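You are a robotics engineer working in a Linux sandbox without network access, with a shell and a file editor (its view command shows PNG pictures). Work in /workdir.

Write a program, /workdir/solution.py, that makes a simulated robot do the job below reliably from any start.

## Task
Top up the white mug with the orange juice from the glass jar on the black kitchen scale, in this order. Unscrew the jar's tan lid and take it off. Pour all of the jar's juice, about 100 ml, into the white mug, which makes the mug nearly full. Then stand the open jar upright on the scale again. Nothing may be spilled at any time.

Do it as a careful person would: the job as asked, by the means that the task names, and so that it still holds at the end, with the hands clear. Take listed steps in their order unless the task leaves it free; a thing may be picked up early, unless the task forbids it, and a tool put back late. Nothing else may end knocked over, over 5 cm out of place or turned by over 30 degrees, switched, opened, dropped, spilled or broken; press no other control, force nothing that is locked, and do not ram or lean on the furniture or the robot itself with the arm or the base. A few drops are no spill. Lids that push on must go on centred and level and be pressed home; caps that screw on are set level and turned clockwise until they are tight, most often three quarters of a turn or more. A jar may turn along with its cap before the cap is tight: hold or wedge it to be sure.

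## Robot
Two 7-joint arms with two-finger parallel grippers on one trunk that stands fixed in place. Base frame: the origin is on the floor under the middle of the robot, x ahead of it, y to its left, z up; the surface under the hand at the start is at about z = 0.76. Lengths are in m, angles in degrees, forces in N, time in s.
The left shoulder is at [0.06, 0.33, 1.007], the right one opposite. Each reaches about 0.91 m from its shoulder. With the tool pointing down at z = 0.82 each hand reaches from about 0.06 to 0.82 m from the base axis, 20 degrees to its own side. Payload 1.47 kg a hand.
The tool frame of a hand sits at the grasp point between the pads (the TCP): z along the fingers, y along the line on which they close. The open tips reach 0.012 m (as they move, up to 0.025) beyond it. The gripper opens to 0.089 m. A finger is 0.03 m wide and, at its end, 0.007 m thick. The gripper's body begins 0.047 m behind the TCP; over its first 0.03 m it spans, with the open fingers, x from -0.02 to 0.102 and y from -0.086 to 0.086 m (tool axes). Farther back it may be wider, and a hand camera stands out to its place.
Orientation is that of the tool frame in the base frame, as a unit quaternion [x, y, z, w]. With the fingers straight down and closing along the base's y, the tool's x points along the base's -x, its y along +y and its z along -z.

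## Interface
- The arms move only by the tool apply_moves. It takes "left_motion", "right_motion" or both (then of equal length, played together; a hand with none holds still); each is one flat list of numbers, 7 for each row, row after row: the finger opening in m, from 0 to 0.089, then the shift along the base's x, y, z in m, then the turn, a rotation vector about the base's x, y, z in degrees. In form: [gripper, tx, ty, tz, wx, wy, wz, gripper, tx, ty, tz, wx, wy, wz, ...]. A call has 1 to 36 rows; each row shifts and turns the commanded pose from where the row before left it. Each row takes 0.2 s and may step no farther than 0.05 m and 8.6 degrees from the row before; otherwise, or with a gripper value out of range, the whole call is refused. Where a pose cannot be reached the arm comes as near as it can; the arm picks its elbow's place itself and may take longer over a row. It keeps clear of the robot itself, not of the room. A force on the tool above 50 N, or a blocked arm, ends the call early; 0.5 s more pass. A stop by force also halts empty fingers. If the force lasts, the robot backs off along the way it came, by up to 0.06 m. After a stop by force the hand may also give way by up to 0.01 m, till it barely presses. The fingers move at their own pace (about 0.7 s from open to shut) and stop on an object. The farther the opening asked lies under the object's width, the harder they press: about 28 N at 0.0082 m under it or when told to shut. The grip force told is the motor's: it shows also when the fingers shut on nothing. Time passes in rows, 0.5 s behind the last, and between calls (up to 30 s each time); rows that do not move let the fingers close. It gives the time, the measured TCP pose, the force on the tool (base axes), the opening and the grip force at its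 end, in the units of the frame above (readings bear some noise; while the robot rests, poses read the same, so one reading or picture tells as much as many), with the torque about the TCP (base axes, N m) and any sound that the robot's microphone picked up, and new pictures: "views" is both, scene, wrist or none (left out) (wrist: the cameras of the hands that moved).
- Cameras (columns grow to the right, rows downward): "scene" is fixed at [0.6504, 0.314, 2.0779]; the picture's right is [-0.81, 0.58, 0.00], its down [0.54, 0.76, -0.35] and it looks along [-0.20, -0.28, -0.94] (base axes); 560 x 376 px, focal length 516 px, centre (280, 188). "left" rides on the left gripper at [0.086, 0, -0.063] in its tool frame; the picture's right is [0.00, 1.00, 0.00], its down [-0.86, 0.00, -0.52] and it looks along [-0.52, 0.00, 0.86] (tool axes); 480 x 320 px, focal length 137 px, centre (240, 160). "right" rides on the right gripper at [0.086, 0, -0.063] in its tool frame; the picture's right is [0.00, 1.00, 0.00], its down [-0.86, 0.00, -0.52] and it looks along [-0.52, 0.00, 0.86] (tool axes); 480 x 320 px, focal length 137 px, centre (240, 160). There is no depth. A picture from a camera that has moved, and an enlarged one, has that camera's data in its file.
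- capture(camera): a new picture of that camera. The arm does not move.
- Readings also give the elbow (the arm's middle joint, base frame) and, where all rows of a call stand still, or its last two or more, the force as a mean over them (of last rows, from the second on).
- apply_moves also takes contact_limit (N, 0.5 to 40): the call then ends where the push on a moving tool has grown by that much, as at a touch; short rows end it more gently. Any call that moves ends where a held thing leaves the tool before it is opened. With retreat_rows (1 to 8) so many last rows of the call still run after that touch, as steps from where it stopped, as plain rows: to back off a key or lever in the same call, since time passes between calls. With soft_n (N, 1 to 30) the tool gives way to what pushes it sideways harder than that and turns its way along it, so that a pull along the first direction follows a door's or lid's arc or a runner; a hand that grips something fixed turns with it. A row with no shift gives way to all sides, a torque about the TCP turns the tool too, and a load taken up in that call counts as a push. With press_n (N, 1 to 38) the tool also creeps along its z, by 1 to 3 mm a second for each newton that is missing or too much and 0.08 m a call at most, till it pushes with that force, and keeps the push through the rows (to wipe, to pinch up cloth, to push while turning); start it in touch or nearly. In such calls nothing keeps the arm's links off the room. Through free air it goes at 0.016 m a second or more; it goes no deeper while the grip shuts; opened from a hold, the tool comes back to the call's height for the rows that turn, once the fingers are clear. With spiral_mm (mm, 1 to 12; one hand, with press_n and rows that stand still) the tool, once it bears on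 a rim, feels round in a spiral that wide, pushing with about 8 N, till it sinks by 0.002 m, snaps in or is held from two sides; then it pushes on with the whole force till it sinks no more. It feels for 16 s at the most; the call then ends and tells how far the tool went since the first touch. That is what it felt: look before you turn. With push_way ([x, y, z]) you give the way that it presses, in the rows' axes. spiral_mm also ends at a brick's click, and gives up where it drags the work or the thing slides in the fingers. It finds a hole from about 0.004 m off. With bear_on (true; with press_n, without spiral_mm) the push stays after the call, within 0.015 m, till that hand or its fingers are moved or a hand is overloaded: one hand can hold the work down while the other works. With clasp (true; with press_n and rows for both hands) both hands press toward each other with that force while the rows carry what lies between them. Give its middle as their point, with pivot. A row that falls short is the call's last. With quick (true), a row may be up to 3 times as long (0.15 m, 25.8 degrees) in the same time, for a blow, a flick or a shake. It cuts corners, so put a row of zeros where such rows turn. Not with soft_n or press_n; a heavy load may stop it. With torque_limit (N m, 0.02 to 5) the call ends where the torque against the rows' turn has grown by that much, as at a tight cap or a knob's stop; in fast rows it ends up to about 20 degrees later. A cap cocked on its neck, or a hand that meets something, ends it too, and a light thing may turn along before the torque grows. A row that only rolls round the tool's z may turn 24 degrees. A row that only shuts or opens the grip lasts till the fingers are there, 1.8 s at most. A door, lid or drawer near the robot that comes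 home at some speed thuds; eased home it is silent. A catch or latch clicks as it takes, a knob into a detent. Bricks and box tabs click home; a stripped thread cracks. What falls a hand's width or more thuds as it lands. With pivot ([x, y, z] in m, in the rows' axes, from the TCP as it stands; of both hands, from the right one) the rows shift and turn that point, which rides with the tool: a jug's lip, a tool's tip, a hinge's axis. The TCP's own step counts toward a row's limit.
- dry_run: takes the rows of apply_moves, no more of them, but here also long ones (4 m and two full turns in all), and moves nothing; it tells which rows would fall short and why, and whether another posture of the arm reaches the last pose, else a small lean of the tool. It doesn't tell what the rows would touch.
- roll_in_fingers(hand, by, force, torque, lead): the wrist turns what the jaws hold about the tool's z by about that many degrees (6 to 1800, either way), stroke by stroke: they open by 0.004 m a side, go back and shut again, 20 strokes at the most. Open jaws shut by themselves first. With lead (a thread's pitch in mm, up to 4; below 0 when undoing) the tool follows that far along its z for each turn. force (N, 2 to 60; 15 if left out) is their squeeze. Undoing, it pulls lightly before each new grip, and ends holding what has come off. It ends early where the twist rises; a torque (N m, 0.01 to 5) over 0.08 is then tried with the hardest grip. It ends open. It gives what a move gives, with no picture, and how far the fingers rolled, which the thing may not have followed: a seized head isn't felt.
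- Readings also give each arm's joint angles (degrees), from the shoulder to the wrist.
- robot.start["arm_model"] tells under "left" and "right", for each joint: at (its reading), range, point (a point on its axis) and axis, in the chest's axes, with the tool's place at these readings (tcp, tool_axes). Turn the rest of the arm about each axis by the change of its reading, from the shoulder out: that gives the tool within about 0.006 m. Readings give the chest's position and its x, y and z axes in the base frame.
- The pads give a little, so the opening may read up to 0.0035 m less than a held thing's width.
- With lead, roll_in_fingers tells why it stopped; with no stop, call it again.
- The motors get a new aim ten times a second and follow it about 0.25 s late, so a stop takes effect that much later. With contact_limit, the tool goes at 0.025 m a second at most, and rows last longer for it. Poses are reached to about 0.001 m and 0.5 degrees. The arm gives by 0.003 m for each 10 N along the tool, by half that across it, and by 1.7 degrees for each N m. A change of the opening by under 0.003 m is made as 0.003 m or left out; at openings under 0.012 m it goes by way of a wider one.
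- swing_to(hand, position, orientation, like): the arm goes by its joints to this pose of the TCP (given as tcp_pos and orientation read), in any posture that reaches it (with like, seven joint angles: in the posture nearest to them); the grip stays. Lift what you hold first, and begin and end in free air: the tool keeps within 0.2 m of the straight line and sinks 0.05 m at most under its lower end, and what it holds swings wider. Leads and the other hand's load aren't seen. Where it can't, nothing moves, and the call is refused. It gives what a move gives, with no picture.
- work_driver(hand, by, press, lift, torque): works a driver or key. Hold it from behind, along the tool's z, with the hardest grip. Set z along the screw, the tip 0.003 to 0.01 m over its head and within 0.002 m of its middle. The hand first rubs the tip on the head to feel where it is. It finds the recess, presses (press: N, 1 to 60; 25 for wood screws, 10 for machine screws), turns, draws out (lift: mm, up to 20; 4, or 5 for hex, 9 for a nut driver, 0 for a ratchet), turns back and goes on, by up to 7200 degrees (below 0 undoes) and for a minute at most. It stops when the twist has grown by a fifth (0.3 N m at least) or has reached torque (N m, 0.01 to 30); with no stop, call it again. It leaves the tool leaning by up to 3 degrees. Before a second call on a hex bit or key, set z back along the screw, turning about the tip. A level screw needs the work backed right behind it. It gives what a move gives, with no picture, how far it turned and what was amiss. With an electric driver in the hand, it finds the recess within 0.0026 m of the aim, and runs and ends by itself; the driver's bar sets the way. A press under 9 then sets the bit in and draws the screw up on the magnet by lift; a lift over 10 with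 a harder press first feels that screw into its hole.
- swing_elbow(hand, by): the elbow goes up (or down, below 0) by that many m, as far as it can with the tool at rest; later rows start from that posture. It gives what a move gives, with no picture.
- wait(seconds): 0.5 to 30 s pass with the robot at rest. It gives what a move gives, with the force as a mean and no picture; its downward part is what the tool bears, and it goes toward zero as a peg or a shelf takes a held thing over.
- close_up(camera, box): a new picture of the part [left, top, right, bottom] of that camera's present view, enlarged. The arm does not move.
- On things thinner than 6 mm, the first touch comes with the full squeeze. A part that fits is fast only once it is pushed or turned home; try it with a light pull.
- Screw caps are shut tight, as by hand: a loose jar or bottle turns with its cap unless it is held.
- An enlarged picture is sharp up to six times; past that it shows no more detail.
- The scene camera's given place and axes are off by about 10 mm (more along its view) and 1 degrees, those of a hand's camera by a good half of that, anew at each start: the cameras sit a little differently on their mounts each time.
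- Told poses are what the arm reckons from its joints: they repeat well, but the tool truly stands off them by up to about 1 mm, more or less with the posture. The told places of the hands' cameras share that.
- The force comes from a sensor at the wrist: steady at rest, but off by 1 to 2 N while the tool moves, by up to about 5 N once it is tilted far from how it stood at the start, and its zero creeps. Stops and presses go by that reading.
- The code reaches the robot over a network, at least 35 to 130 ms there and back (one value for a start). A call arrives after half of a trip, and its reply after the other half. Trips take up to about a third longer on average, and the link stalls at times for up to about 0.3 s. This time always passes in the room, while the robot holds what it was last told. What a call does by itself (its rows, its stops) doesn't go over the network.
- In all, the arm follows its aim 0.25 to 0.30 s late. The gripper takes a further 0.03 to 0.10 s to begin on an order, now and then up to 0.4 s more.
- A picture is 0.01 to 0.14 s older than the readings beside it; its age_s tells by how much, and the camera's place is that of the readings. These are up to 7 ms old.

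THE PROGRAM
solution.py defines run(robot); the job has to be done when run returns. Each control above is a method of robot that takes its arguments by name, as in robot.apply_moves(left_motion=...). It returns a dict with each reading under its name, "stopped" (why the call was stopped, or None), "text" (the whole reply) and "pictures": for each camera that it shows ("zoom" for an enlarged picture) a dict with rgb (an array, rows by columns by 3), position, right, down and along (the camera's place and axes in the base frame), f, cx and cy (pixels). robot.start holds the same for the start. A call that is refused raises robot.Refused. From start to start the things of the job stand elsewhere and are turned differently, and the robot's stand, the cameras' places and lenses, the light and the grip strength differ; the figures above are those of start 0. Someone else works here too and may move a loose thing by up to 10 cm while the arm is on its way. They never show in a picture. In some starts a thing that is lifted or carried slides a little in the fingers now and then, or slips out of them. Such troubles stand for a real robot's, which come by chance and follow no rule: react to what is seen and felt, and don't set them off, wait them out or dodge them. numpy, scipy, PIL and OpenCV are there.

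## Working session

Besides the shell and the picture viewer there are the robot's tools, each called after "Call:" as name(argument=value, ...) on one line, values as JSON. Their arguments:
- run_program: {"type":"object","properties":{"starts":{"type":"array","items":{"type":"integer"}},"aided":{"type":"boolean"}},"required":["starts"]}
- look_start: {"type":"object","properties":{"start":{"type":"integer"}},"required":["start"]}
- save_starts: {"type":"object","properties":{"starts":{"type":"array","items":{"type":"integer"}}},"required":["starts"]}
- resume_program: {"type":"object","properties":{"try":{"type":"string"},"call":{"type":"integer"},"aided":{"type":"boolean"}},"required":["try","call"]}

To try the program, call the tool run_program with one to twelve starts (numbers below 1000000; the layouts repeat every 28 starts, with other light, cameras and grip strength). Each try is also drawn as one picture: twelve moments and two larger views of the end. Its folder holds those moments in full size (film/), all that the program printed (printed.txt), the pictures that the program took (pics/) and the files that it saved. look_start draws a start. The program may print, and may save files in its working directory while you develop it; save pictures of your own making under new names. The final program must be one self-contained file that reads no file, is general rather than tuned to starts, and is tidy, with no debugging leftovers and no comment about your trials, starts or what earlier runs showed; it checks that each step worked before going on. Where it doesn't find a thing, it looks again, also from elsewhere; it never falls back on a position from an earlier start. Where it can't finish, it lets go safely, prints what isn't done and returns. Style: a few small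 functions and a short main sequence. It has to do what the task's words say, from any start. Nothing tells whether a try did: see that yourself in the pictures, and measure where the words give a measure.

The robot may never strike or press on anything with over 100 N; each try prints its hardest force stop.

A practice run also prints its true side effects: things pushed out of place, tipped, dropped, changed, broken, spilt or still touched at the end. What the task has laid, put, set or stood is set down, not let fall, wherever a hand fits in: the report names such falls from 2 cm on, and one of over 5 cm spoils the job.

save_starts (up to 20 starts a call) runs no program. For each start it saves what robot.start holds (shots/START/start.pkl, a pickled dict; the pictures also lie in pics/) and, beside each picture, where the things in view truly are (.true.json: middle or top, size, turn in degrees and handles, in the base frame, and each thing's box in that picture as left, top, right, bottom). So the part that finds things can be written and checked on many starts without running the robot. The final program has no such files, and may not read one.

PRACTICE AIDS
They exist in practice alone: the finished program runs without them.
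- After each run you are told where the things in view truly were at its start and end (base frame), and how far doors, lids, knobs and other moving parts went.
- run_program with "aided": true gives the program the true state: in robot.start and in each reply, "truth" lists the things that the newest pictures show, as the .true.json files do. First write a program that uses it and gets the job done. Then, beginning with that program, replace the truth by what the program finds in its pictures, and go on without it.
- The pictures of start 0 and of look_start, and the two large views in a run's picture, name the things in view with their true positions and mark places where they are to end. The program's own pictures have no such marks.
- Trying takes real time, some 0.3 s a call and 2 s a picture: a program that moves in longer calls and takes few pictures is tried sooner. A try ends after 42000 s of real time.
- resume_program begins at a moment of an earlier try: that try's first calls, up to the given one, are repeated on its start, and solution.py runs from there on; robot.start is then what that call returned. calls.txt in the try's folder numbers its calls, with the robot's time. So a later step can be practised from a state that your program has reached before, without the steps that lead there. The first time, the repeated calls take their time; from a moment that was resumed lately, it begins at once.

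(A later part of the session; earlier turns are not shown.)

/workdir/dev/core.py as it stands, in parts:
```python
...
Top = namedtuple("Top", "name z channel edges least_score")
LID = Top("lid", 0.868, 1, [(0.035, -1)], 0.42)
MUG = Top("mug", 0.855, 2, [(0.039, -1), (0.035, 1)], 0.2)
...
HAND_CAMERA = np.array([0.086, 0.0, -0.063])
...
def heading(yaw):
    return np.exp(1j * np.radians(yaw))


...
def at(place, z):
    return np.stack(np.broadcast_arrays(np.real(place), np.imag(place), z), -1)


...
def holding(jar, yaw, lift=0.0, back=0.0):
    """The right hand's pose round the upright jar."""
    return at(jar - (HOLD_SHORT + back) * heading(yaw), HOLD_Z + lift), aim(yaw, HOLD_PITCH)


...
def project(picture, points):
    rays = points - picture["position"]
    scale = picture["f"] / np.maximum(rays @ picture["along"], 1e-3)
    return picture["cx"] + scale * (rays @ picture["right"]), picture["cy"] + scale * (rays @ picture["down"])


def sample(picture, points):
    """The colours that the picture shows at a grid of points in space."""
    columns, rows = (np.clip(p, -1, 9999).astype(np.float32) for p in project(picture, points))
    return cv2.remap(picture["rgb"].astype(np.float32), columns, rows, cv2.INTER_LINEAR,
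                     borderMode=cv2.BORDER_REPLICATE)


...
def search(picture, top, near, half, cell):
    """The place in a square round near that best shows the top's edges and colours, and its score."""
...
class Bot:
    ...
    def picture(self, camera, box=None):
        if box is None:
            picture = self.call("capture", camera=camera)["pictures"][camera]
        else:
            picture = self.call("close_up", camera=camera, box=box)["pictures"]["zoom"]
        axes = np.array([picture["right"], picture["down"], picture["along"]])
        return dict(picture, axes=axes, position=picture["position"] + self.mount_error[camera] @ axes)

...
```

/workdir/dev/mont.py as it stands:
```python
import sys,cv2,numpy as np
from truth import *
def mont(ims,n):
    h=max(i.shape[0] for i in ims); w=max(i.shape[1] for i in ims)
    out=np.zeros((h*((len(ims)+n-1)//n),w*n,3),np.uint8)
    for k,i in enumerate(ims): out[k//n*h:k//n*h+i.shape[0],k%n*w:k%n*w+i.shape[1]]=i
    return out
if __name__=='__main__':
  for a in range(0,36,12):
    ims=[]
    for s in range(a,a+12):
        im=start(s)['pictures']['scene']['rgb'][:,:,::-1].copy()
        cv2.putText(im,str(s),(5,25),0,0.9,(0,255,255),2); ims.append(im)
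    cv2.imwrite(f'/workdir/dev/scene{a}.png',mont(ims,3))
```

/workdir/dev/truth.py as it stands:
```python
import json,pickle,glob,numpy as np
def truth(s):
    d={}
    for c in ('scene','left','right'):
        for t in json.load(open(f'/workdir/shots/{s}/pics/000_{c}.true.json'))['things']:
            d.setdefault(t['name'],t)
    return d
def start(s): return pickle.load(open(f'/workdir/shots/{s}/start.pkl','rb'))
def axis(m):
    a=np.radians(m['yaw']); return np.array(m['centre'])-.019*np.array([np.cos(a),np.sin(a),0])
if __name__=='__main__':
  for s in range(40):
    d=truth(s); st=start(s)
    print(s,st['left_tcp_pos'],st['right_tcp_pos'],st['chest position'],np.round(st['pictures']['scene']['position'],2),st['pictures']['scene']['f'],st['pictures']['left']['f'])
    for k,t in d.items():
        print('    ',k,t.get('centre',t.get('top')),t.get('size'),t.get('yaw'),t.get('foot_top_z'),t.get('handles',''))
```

View /workdir/dev/z.png

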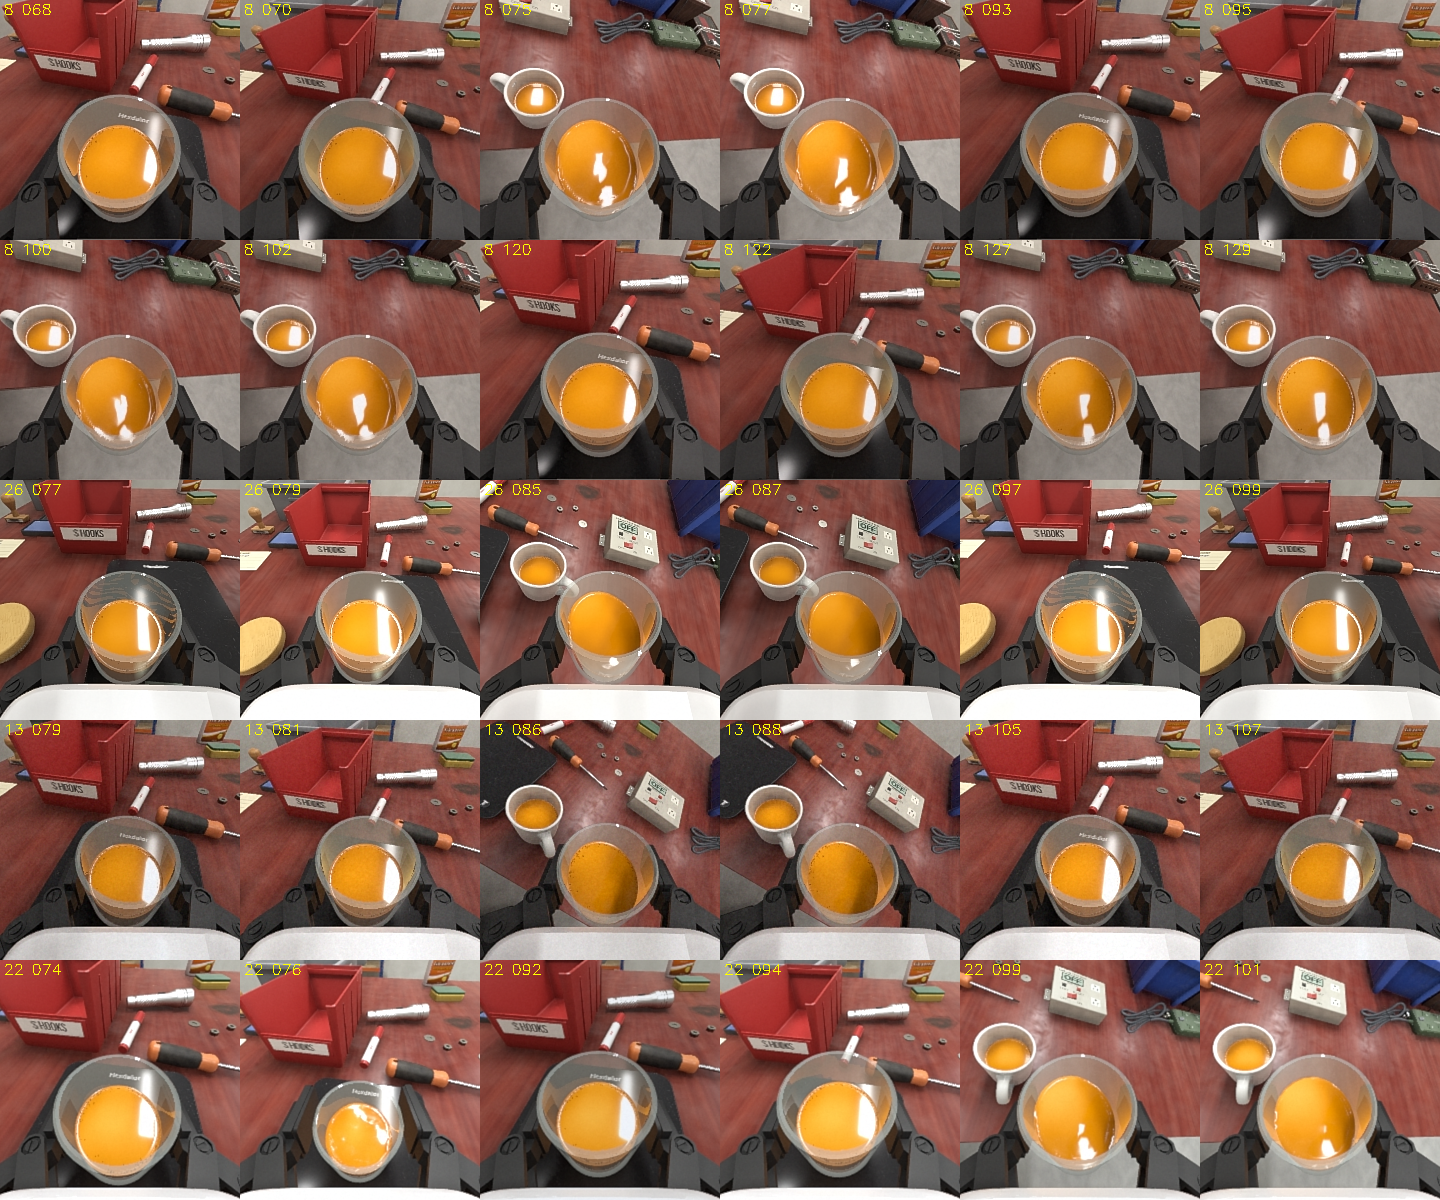

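```bash
cd /workdir; for s in 22 13 0; do grep -A14 -m1 "^<< find" runs/024_start$s/log.txt | cut -c1-120 | grep -v "0.002 \|look\|bare"; grep -A3 "swing" runs/024_start$s/log.txt | cut -c1-150; grep -A4 -m1 ">> unscrew" runs/024_start$s/log.txt | tail -1; grep -B3 "<< set_down" runs/024_start$s/log.txt | grep "apply r.*stopped" | cut -c1-100; grep "l 3[56] " runs/024_start$s/log.txt | cut -c1-120;  done
```

```text
<< find (0.6744+0.0912j)
6.8 apply l 10 3.1s [0.643, 0.1171, 1.0205] F [0.0, -0.3, 0.7] T [0.08, 0.03, 0.02] w 0.0888 0.2 [30, 9, -13, 108, 23, 3
   search lid 0.0004 0.6848 0.0956 score 0.46
9.5 apply l 9 2.7s [0.6481, 0.0749, 1.0192] F [0.0, 0.2, -0.2] T [-0.01, 0.0, -0.01] w 0.0888 0.0 [57, 24, -32, 89, -17,
   search lid 0.0004 0.6860 0.1000 score 0.47
<< survey_jar (0.6822580743851674+0.09865688880404515j)
13.7 apply l 12 4.2s [0.4219, 0.4203, 1.12] F [0.0, -0.1, -0.6] T [0.01, -0.02, 0.01] w 0.0888 0.0 [53, -34, -47, 110, -
20.9 swing r 0 7.2s [0.5807, 0.0814, 0.9416] F [1.2, 0.8, 0.1] T [-0.04, 0.09, -0.11] w 0.0888 0.0 [45, 23, 2, 115, -125, 48, 145]  
  look right lid
   search lid 0.002 0.6803 0.1047 score 0.76
   search lid 0.0004 0.6783 0.1019 score 0.79
   search lid 0.0004 0.6799 0.0947 score 0.51
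48.0 apply l 36 7.9s [0.6806, 0.0962, 0.8761] F [-2.1, 4.0, 6.9] T [-0.01, 0.12, -0.19] w 0.0688 25.2 [39, 48, -30, 68, 
61.8 apply l 35 7.6s [0.6807, 0.0957, 0.8743] F [2.3, 3.6, 2.9] T [0.04, -0.01, -0.33] w 0.0692 28.1 [39, 48, -30, 68, 2
75.7 apply l 35 7.6s [0.6806, 0.0941, 0.8767] F [0.6, 5.5, 3.8] T [0.0, 0.03, -0.36] w 0.0696 28.0 [39, 47, -29, 69, 22,
89.2 apply l 36 7.8s [0.6806, 0.0967, 0.8756] F [3.2, 5.6, 1.7] T [0.07, -0.09, -0.3] w 0.0696 27.6 [38, 47, -28, 68, 22
103.1 apply l 35 7.6s [0.6797, 0.0927, 0.8769] F [1.1, 7.4, 6.4] T [0.17, 0.06, -0.19] w 0.0699 27.7 [38, 46, -27, 69, 2
<< find (0.5684+0.234j)
5.8 apply l 6 2.2s [0.5366, 0.2607, 1.0194] F [-0.2, 0.7, -0.4] T [-0.09, -0.05, 0.0] w 0.0887 0.2 [27, -17, -23, 134, 1
   search lid 0.0004 0.5784 0.2492 score 0.95
8.4 apply l 9 2.6s [0.5432, 0.2286, 1.0206] F [0.3, -0.5, -0.1] T [0.06, 0.01, 0.06] w 0.0887 0.1 [-4, -12, 23, 128, -27
   search lid 0.0004 0.5772 0.2484 score 0.95
<< survey_jar (0.5783712592026968+0.24794311119595477j)
11.8 apply l 12 3.4s [0.4188, 0.418, 1.1193] F [-0.3, 0.2, -0.1] T [-0.02, -0.04, 0.0] w 0.0887 0.0 [13, -22, -21, 112, 
18.4 swing r 0 6.6s [0.4779, 0.2244, 0.9417] F [0.3, 1.4, 0.4] T [-0.08, 0.08, -0.18] w 0.0887 0.0 [59, 31, 8, 103, -110, 57, 134]  
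  look right lid
   search lid 0.002 0.5784 0.2459 score 0.63
   search lid 0.0004 0.5752 0.2419 score 0.49
   search lid 0.0004 0.5792 0.2463 score 0.95
189.4 apply r 16 4.0s [0.5762, 0.2476, 0.8225] F [0.7, 1.5, -0.2] T [-0.09, 0.05, -0.12] w 0.068 28.
42.6 apply l 36 7.8s [0.5791, 0.2477, 0.8767] F [1.8, 2.1, -0.2] T [-0.01, 0.0, -0.15] w 0.0697 26.8 [10, 16, -2, 112, 1
55.5 apply l 35 7.6s [0.5791, 0.2474, 0.877] F [-0.5, 3.0, 2.2] T [-0.02, -0.02, -0.23] w 0.0688 25.1 [11, 16, -2, 112, 
68.2 apply l 35 7.6s [0.5794, 0.2476, 0.8767] F [-1.2, 4.5, 2.0] T [-0.05, -0.06, -0.32] w 0.0688 26.5 [11, 16, -2, 112,
81.4 apply l 35 7.6s [0.5789, 0.247, 0.8767] F [1.3, 3.7, 1.7] T [0.0, 0.09, -0.44] w 0.0691 27.9 [11, 16, -2, 112, 1, 5
94.4 apply l 36 7.8s [0.579, 0.2477, 0.8768] F [2.9, 4.2, -0.2] T [0.1, 0.03, -0.38] w 0.0691 28.1 [11, 16, -2, 112, 1, 
102.0 apply l 35 7.6s [0.5789, 0.246, 0.9039] F [-0.3, 0.4, -0.4] T [-0.07, -0.04, 0.0] w 0.0691 27.9 [11, 14, -2, 110, 
<< find (0.5616000000000001+0.1772j)
6.1 apply l 7 2.5s [0.5305, 0.2045, 1.0184] F [-0.3, -0.4, -0.9] T [0.01, -0.07, 0.05] w 0.0888 0.0 [41, -18, -28, 136, 
   search lid 0.0004 0.5756 0.2000 score 0.94
8.8 apply l 9 2.7s [0.5395, 0.1791, 1.0203] F [0.2, 0.0, 0.2] T [-0.01, 0.04, 0.02] w 0.0888 0.1 [14, -8, 12, 124, -32, 
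   search lid 0.0004 0.5768 0.1956 score 0.95
<< survey_jar (0.5793419256148327+0.19865688880404517j)
12.2 apply l 12 3.4s [0.4192, 0.4197, 1.1191] F [0.3, -0.1, -0.2] T [0.01, 0.03, 0.0] w 0.0888 0.1 [26, -24, -31, 112, -
19.3 swing r 0 7.1s [0.4825, 0.1628, 0.9422] F [0.1, 0.4, -0.3] T [0.01, -0.05, -0.05] w 0.0888 0.1 [46, 21, 14, 119, -126, 51, 144]  
  look right lid
   search lid 0.002 0.5813 0.2027 score 0.85
   search lid 0.0004 0.5805 0.2011 score 0.86
   search lid 0.0004 0.5801 0.1967 score 0.95
152.8 apply r 17 4.2s [0.5764, 0.1977, 0.8227] F [0.1, 0.8, -1.0] T [0.02, -0.06, -0.03] w 0.068 24.
44.7 apply l 36 8.0s [0.5809, 0.1975, 0.8766] F [-0.9, 1.4, -0.1] T [0.01, -0.04, -0.18] w 0.0688 26.8 [19, 18, -6, 109,
57.6 apply l 36 7.8s [0.579, 0.196, 0.8761] F [-3.8, 0.8, 1.3] T [0.18, 0.11, -0.17] w 0.0688 27.4 [19, 18, -5, 109, 2, 
71.0 apply l 36 7.9s [0.5814, 0.1985, 0.8764] F [-2.8, 4.2, 0.7] T [0.0, -0.02, -0.35] w 0.0692 27.1 [19, 19, -5, 109, 2
84.7 apply l 36 7.9s [0.5808, 0.1992, 0.8755] F [-1.9, 2.0, 0.9] T [0.04, -0.05, -0.37] w 0.0692 27.9 [18, 18, -5, 109, 
97.7 apply l 36 7.8s [0.5792, 0.1974, 0.8773] F [-0.8, 3.2, 0.1] T [0.07, -0.1, -0.38] w 0.0692 28.2 [19, 18, -5, 109, 2
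```

```bash
cd /workdir; head -30 runs/024_start22/calls.txt | cut -c1-150; cat runs/024_start22/pics/006_left.json; ls runs/024_start22/pics | head -40 | tr '\n' ' '
```

```text
1 3.7 s apply_moves
2 3.8 s capture
3 4.1 s close_up
4 6.8 s apply_moves
5 6.9 s capture
6 7.0 s close_up
7 9.5 s apply_moves
8 9.6 s capture
9 9.7 s close_up
10 9.9 s capture
11 13.7 s apply_moves
12 13.8 s capture
13 13.9 s close_up
14 14.0 s capture
15 14.4 s close_up
16 20.9 s swing_to
17 21.0 s capture
18 21.1 s close_up
19 22.4 s apply_moves
20 27.0 s apply_moves
21 28.8 s apply_moves
22 32.4 s apply_moves
23 32.5 s capture
24 32.7 s close_up
25 35.7 s apply_moves
26 38.3 s apply_moves
27 40.1 s apply_moves
28 48.0 s apply_moves
29 50.0 s apply_moves
30 52.5 s apply_moves
000_left.json 000_left.png 000_right.json 000_right.png 000_scene.json 000_scene.png 002_scene.json 002_scene.png 003_zoom.json 003_zoom.png 005_left.json 005_left.png 006_zoom.json 006_zoom.png 009_left.json 009_left.png 010_zoom.json 010_zoom.png 011_left.json 011_left.png 013_scene.json 013_scene.png 014_zoom.json 014_zoom.png 015_scene.json 015_scene.png 016_zoom.json 016_zoom.png 019_right.json 019_right.png 020_zoom.json 020_zoom.png 027_left.json 027_left.png 028_zoom.json 028_zoom.png 072_scene.json 072_scene.png 073_zoom.json 073_zoom.png cat: runs/024_start22/pics/006_left.json: No such file or directory
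```

```bash
cd /workdir/dev; python - <<'E'
import cv2,numpy as np
from mont import mont
f=['../runs/024_start22/pics/%s.png'%n for n in ('005_left','006_zoom','010_zoom','020_zoom')]+['../runs/024_start13/pics/020_zoom.png','../runs/023_start4/pics/020_zoom.png']
ims=[cv2.imread(x) for x in f]; print([i.shape for i in ims]); print([i[i.shape[0]//2,i.shape[1]//2] for i in ims])
cv2.imwrite('z.png',mont([cv2.resize(i,None,fx=300/i.shape[0],fy=300/i.shape[0]) for i in ims],3))
E
cat ../runs/024_start22/pics/006_zoom.json
```

```text
[(320, 480, 3), (320, 480, 3), (320, 480, 3), (320, 480, 3), (320, 480, 3), (320, 480, 3)]
[array([113, 180, 209], dtype=uint8), array([113, 181, 212], dtype=uint8), array([123, 186, 209], dtype=uint8), array([133, 203, 235], dtype=uint8), array([103, 164, 197], dtype=uint8), array([120, 187, 219], dtype=uint8)]
{"position": [0.6755, 0.0908, 1.1193], "right": [-0.6432, -0.7657, -0.0015], "down": [-0.7657, 0.6431, 0.0038], "along": [-0.002, 0.0036, -1.0], "f": 475.3, "cx": 259.4, "cy": 167.6, "age_s": 0.091}
```

View /workdir/dev/z.png

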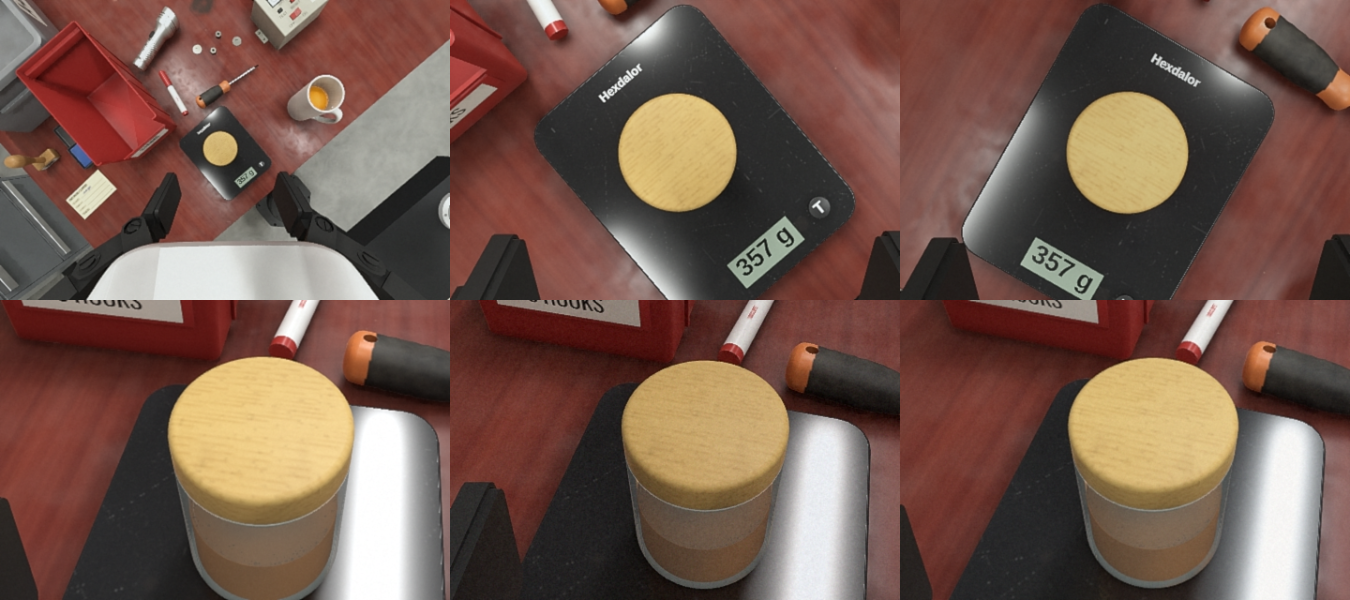

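```bash
cd /workdir/dev; cat > off.py <<'E'
import json,glob,cv2,numpy as np,re
def load(f):
    d=json.load(open(f[:-4]+'.json')); d={k:(np.array(v) if isinstance(v,list) else v) for k,v in d.items()}
    d['rgb']=cv2.imread(f)[:,:,::-1].copy(); d['name']=f.split('/')[-1][:-4]; return d
def pics(run): return [load(f) for f in sorted(glob.glob(f'/workdir/runs/{run}/pics/*.png'))]
E
cat > f1.py <<'E'
from core import *
from off import *
from truth import truth,axis
np.set_printoptions(precision=4,suppress=True,linewidth=170)
RIM=Top('rim',.852,2,[(.035,-1)],.3)
def refine(picture,top,centre,reach=.006):
    ways=at(heading(np.arange(72)*5),0)
    ray=(centre-picture['position']); depth=ray/.035
    grid=np.stack(np.mgrid[-3:4,-3:4,-3:4],-1).reshape(-1,3)@np.array([[1,0,0],[0,1,0],depth])/3
    log=np.log(picture['rgb'][...,top.channel]+30.).astype(np.float32)
    for step in reach*.5**np.arange(5):
        w=max(step/2,.0005)
        blur=dict(picture,rgb=cv2.GaussianBlur(log,(0,0),max(.5,.6*w*picture['f']/np.linalg.norm(ray))))
        c=centre+step*grid; s=0
        for r,sign in top.edges:
            e=np.maximum(sign*(sample(blur,c[:,None]+(r+w)*ways)-sample(blur,c[:,None]+(r-w)*ways)),0)
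            s=s+(e/(e+.1)).mean(1)/len(top.edges)
        centre=c[s.argmax()]
    return centre,s.max()
if __name__=='__main__':
  for run in ['023_start4']+['024_start%d'%s for s in (0,6,8,13,22,26)]:
    s=int(run.split('start')[1]); T=truth(s); J=complex(*T['frosted glass jar']['centre'][:2]); M=complex(*axis(T['mug'])[:2])
    P=pics(run); print(run,[ (p['name'][4:],p['f']) for p in P[:3]]); n=0
    for a,p in zip(P,P[1:]):
        if 'zoom' in p['name'] and 'scene' not in a['name']:
            for top,t in ((LID,J),(MUG,M)):
                q,sc=search(a,top,t,.05,.002)
                u,v=project(p,at(q,top.z))
                if sc<.3 or abs(u-240)>80 or abs(v-160)>80: continue
                c,s2=refine(p,top,at(q,top.z)); ax=np.array([p['right'],p['down'],p['along']])
                n+=1
                if n<6: print('  ',a['name'],top.name,'%.2f %.2f'%(sc,s2),'err',(c-at(t,top.z))*1e3//.1/10,'cam',ax@(c-at(t,top.z))*1e3//.1/10,'range %.3f'%np.linalg.norm(c-p['position']))
E
python f1.py
```

```text
023_start4 [('left', 137.3), ('right', 137.3), ('scene', 516.5)]
   005_left lid 0.88 0.90 err [-3.8  1.6  6.2] cam [ 1.1  3.9 -6.3] range 0.246
   009_left lid 0.90 0.91 err [-4.5 -1.7  4.4] cam [-0.8  4.6 -4.5] range 0.246
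   019_right lid 0.83 0.77 err [ 0.   2.3 -6.2] cam [-2.3  3.9  4.7] range 0.232
   026_left lid 0.90 0.91 err [-4.7 -0.6  5.3] cam [-0.8  4.6 -5.4] range 0.244
   078_right mug 0.71 0.75 err [-4.3 -1.1  0. ] cam [ 1.1  3.9 -1.4] range 0.226
024_start0 [('left', 137.3), ('right', 137.3), ('scene', 516.5)]
   005_left lid 0.87 0.86 err [-2.5  0.2 -1.8] cam [1.3 2.  1.7] range 0.253
   009_left lid 0.88 0.87 err [-1.  -4.3 -1.8] cam [3.1 2.9 1.7] range 0.253
   019_right lid 0.85 0.78 err [ 5.3  2.1 -3.7] cam [-0.2 -1.4  6.7] range 0.231
   026_left lid 0.88 0.88 err [-0.8 -6.1 -2.7] cam [5.3 2.8 2.7] range 0.254
   078_right mug 0.73 0.80 err [ 3.7 -0.9  0.7] cam [ 1.5 -3.4  1.3] range 0.224
024_start6 [('left', 137.3), ('right', 137.3), ('scene', 516.5)]
   005_left lid 0.87 0.90 err [ 2.4 -4.3  7.1] cam [ 1.5 -4.6 -7.2] range 0.245
   009_left lid 0.88 0.89 err [5.3 1.3 6.2] cam [ 1.5 -5.4 -6.3] range 0.245
   019_right lid 0.73 0.70 err [-2.4  2.3 -1.3] cam [-2.7  2.3 -0.7] range 0.225
   086_right mug 0.51 0.77 err [-4.2  3.2  8.4] cam [  0.3   0.5 -10. ] range 0.214
024_start8 [('left', 137.3), ('right', 137.3), ('scene', 516.5)]
   005_left lid 0.88 0.89 err [ 2.2  3.3 -5.4] cam [-4.1  0.3  5.3] range 0.257
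   009_left lid 0.89 0.89 err [-3.9  3.4 -5.4] cam [-5.   1.6  5.3] range 0.257
   019_right lid 0.82 0.78 err [-1.8  0.5 -5.6] cam [-1.1  4.9  2.7] range 0.229
   026_left lid 0.89 0.89 err [-3.2  3.7 -5.4] cam [-4.5  2.   5.3] range 0.256
   075_right mug 0.71 0.79 err [-5.2  1.   2.1] cam [ 0.1  3.8 -4.2] range 0.217
024_start13 [('left', 137.3), ('right', 137.3), ('scene', 516.5)]
   005_left lid 0.88 0.87 err [ 0.2 -0.7 -0.9] cam [ 0.3 -0.7  0.8] range 0.252
   008_left lid 0.88 0.88 err [-0.9 -1.5 -1.8] cam [0.8 1.5 1.7] range 0.253
   019_right lid 0.63 0.76 err [ 10.5  -3.1 -14.1] cam [ 5.3  3.4 16.7] range 0.242
   026_left lid 0.89 0.89 err [ 0.3 -2.9 -0.9] cam [2.8 0.2 0.9] range 0.253
   086_right mug 0.62 0.82 err [ 5.8 -9.3 -5.7] cam [8.2 2.9 8.6] range 0.228
024_start22 [('left', 137.3), ('right', 137.3), ('scene', 495.3)]
   005_left lid 0.85 0.88 err [  5.4  -2.9 -12.6] cam [-1.3 -6.1 12.5] range 0.264
   009_left lid 0.85 0.89 err [  6.3   2.4 -12.6] cam [ 1.  -6.8 12.4] range 0.263
   019_right lid 0.76 0.72 err [ 4.   2.7 -4.3] cam [-2.1  0.   6.1] range 0.228
   027_left lid 0.79 0.88 err [  7.2  -3.3 -12.6] cam [ 4.3 -6.8 12.5] range 0.264
   099_right mug 0.69 0.78 err [-2.3 -0.1  2.1] cam [ 0.7  1.2 -2.8] range 0.220
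024_start26 [('left', 137.3), ('right', 137.3), ('scene', 494.4)]
   005_left lid 0.88 0.88 err [ 0.8  0.  -9.1] cam [-0.6 -0.7  9. ] range 0.262
   009_left lid 0.89 0.89 err [ 0.   0.7 -9. ] cam [-0.7 -0.5  8.9] range 0.258
   019_right lid 0.69 0.74 err [ 10.6  -7.1 -10.5] cam [ 7.5  0.2 14.6] range 0.240
   085_right mug 0.67 0.81 err [  4.8 -12.6  -3.6] cam [10.8 -0.4  8.7] range 0.228
   105_right mug 0.67 0.81 err [  4.9 -12.6  -3.6] cam [10.7 -0.6  8.8] range 0.229
```

```bash
cd /workdir/dev; cat > f2.py <<'E'
from f1 import *
from mont import mont
import sys
RIM=Top('rim',.852,int(sys.argv[1]),eval(sys.argv[2]),.3)
p0,R0=holding(0j,0)
def virt(p):
    return dict(p,position=p0+R0@HAND_CAMERA,right=R0@[0,1,0],down=R0@[-.857,0,-.5155],along=R0@[-.5155,0,.857])
ims=[]
for run in ['023_start4']+['024_start%d'%s for s in (0,6,8,13,22,26)]:
    P=[p for p in pics(run) if 'right' in p['name']][2:]; o=[]; ref=None
    for i,p in enumerate(P[:14]):
        v=virt(p); c,s=refine(v,RIM,at(0j,.852) if ref is None else ref,.008)
        if ref is None: ref=c; o.append('ref %s %.2f'%(np.round((c-at(0j,.852))*1e3,1),s))
        else: o.append('%s %.2f'%(str(np.round((c-ref)*1e3).astype(int).tolist()).replace(' ',''),s))
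        if i in(1,2,4):
            im=cv2.resize(p['rgb'][:,:,::-1],None,fx=1.5,fy=1.5); U,V=project(v,c+at(.035*heading(np.arange(0,360,10)),0))
            for a,b in zip(U,V): cv2.circle(im,(int(a*1.5),int(b*1.5)),1,(0,255,0),-1)
            ims.append(im[210:440,250:470])
    print(run,' '.join(o))
cv2.imwrite('z.png',mont(ims,6))
E
python f2.py 2 "[(.035,-1)]"; echo; python f2.py 2 "[(.035,-1),(.032,1)]"
```

```text
023_start4 ref [ 1.8  3.2 -4.5] 0.79 [0,0,0] 0.78 [0,0,0] 0.66 [0,0,0] 0.64 [0,0,0] 0.77
024_start0 ref [ 0.9  0.7 -0.3] 0.82 [0,0,0] 0.79 [0,0,0] 0.64 [0,0,0] 0.64 [0,0,0] 0.78
024_start6 ref [-2.9  2.2  3.6] 0.80 [0,0,0] 0.79 [0,0,0] 0.68 [0,0,0] 0.68 [0,0,0] 0.77
024_start8 ref [-0.2  0.8 -2.9] 0.83 [-2,0,-2] 0.78 [-2,0,-2] 0.69 [-1,0,-3] 0.69 [4,0,-1] 0.82 [3,0,-1] 0.77 [2,0,-2] 0.69 [2,0,-2] 0.68 [4,0,-1] 0.83 [4,0,-1] 0.78 [2,0,-3] 0.69 [2,0,-3] 0.69 [3,0,-2] 0.82 [3,0,-2] 0.79
024_start13 ref [  8.6  -4.7 -11.7] 0.81 [0,0,0] 0.77 [-3,0,-6] 0.63 [-3,0,-6] 0.64 [1,0,1] 0.81 [1,0,0] 0.76 [1,0,0] 0.66 [1,0,0] 0.66 [1,0,0] 0.77
024_start22 ref [-2.6  1.7 -0.6] 0.81 [4,-2,-30] 0.38 [5,0,-1] 0.81 [5,0,-1] 0.77 [2,0,-3] 0.63 [2,0,-3] 0.63 [1,0,-5] 0.67
024_start26 ref [10.7 -5.2 -8.4] 0.78 [0,0,0] 0.78 [0,0,0] 0.65 [0,0,0] 0.65 [-1,0,0] 0.78 [0,0,0] 0.77 [0,0,0] 0.65 [0,0,0] 0.65 [1,0,0] 0.79 [1,0,0] 0.78 [3,0,0] 0.79 [2,0,0] 0.79 [2,0,0] 0.65 [2,0,0] 0.65

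023_start4 ref [ 2.1  3.2 -4.9] 0.70 [0,0,0] 0.67 [0,0,0] 0.61 [0,0,0] 0.61 [0,0,0] 0.64
024_start0 ref [ 0.9  0.7 -0.3] 0.74 [0,0,0] 0.69 [0,0,0] 0.63 [0,0,0] 0.64 [0,0,0] 0.67
024_start6 ref [-2.6  2.2  3.2] 0.74 [0,0,0] 0.72 [0,0,0] 0.62 [0,0,0] 0.63 [0,0,0] 0.67
024_start8 ref [ 0.1  0.8 -3.2] 0.75 [-2,0,-2] 0.69 [-2,0,-2] 0.63 [-2,0,-2] 0.63 [3,0,-1] 0.74 [3,0,0] 0.68 [2,0,-2] 0.63 [2,0,-2] 0.63 [4,0,-1] 0.74 [4,0,-1] 0.68 [1,0,-3] 0.62 [1,0,-3] 0.62 [3,0,-2] 0.74 [3,0,-2] 0.69
024_start13 ref [  8.6  -4.7 -12. ] 0.71 [0,0,0] 0.66 [-3,0,-6] 0.61 [-3,0,-6] 0.62 [1,0,1] 0.72 [1,0,1] 0.65 [1,0,0] 0.64 [1,0,0] 0.63 [1,0,0] 0.66
024_start22 ref [-2.5  1.8 -1. ] 0.74 [-1,-6,-24] 0.36 [5,0,-1] 0.73 [5,0,-1] 0.70 [2,0,-3] 0.59 [2,0,-3] 0.59 [2,0,-5] 0.57
024_start26 ref [10.7 -5.2 -8.4] 0.73 [0,0,0] 0.71 [0,0,0] 0.64 [0,0,0] 0.64 [0,0,0] 0.74 [0,0,0] 0.72 [0,0,0] 0.64 [0,0,0] 0.64 [1,0,0] 0.72 [1,0,0] 0.72 [3,0,0] 0.72 [3,0,0] 0.71 [2,0,0] 0.64 [3,0,0] 0.63
```

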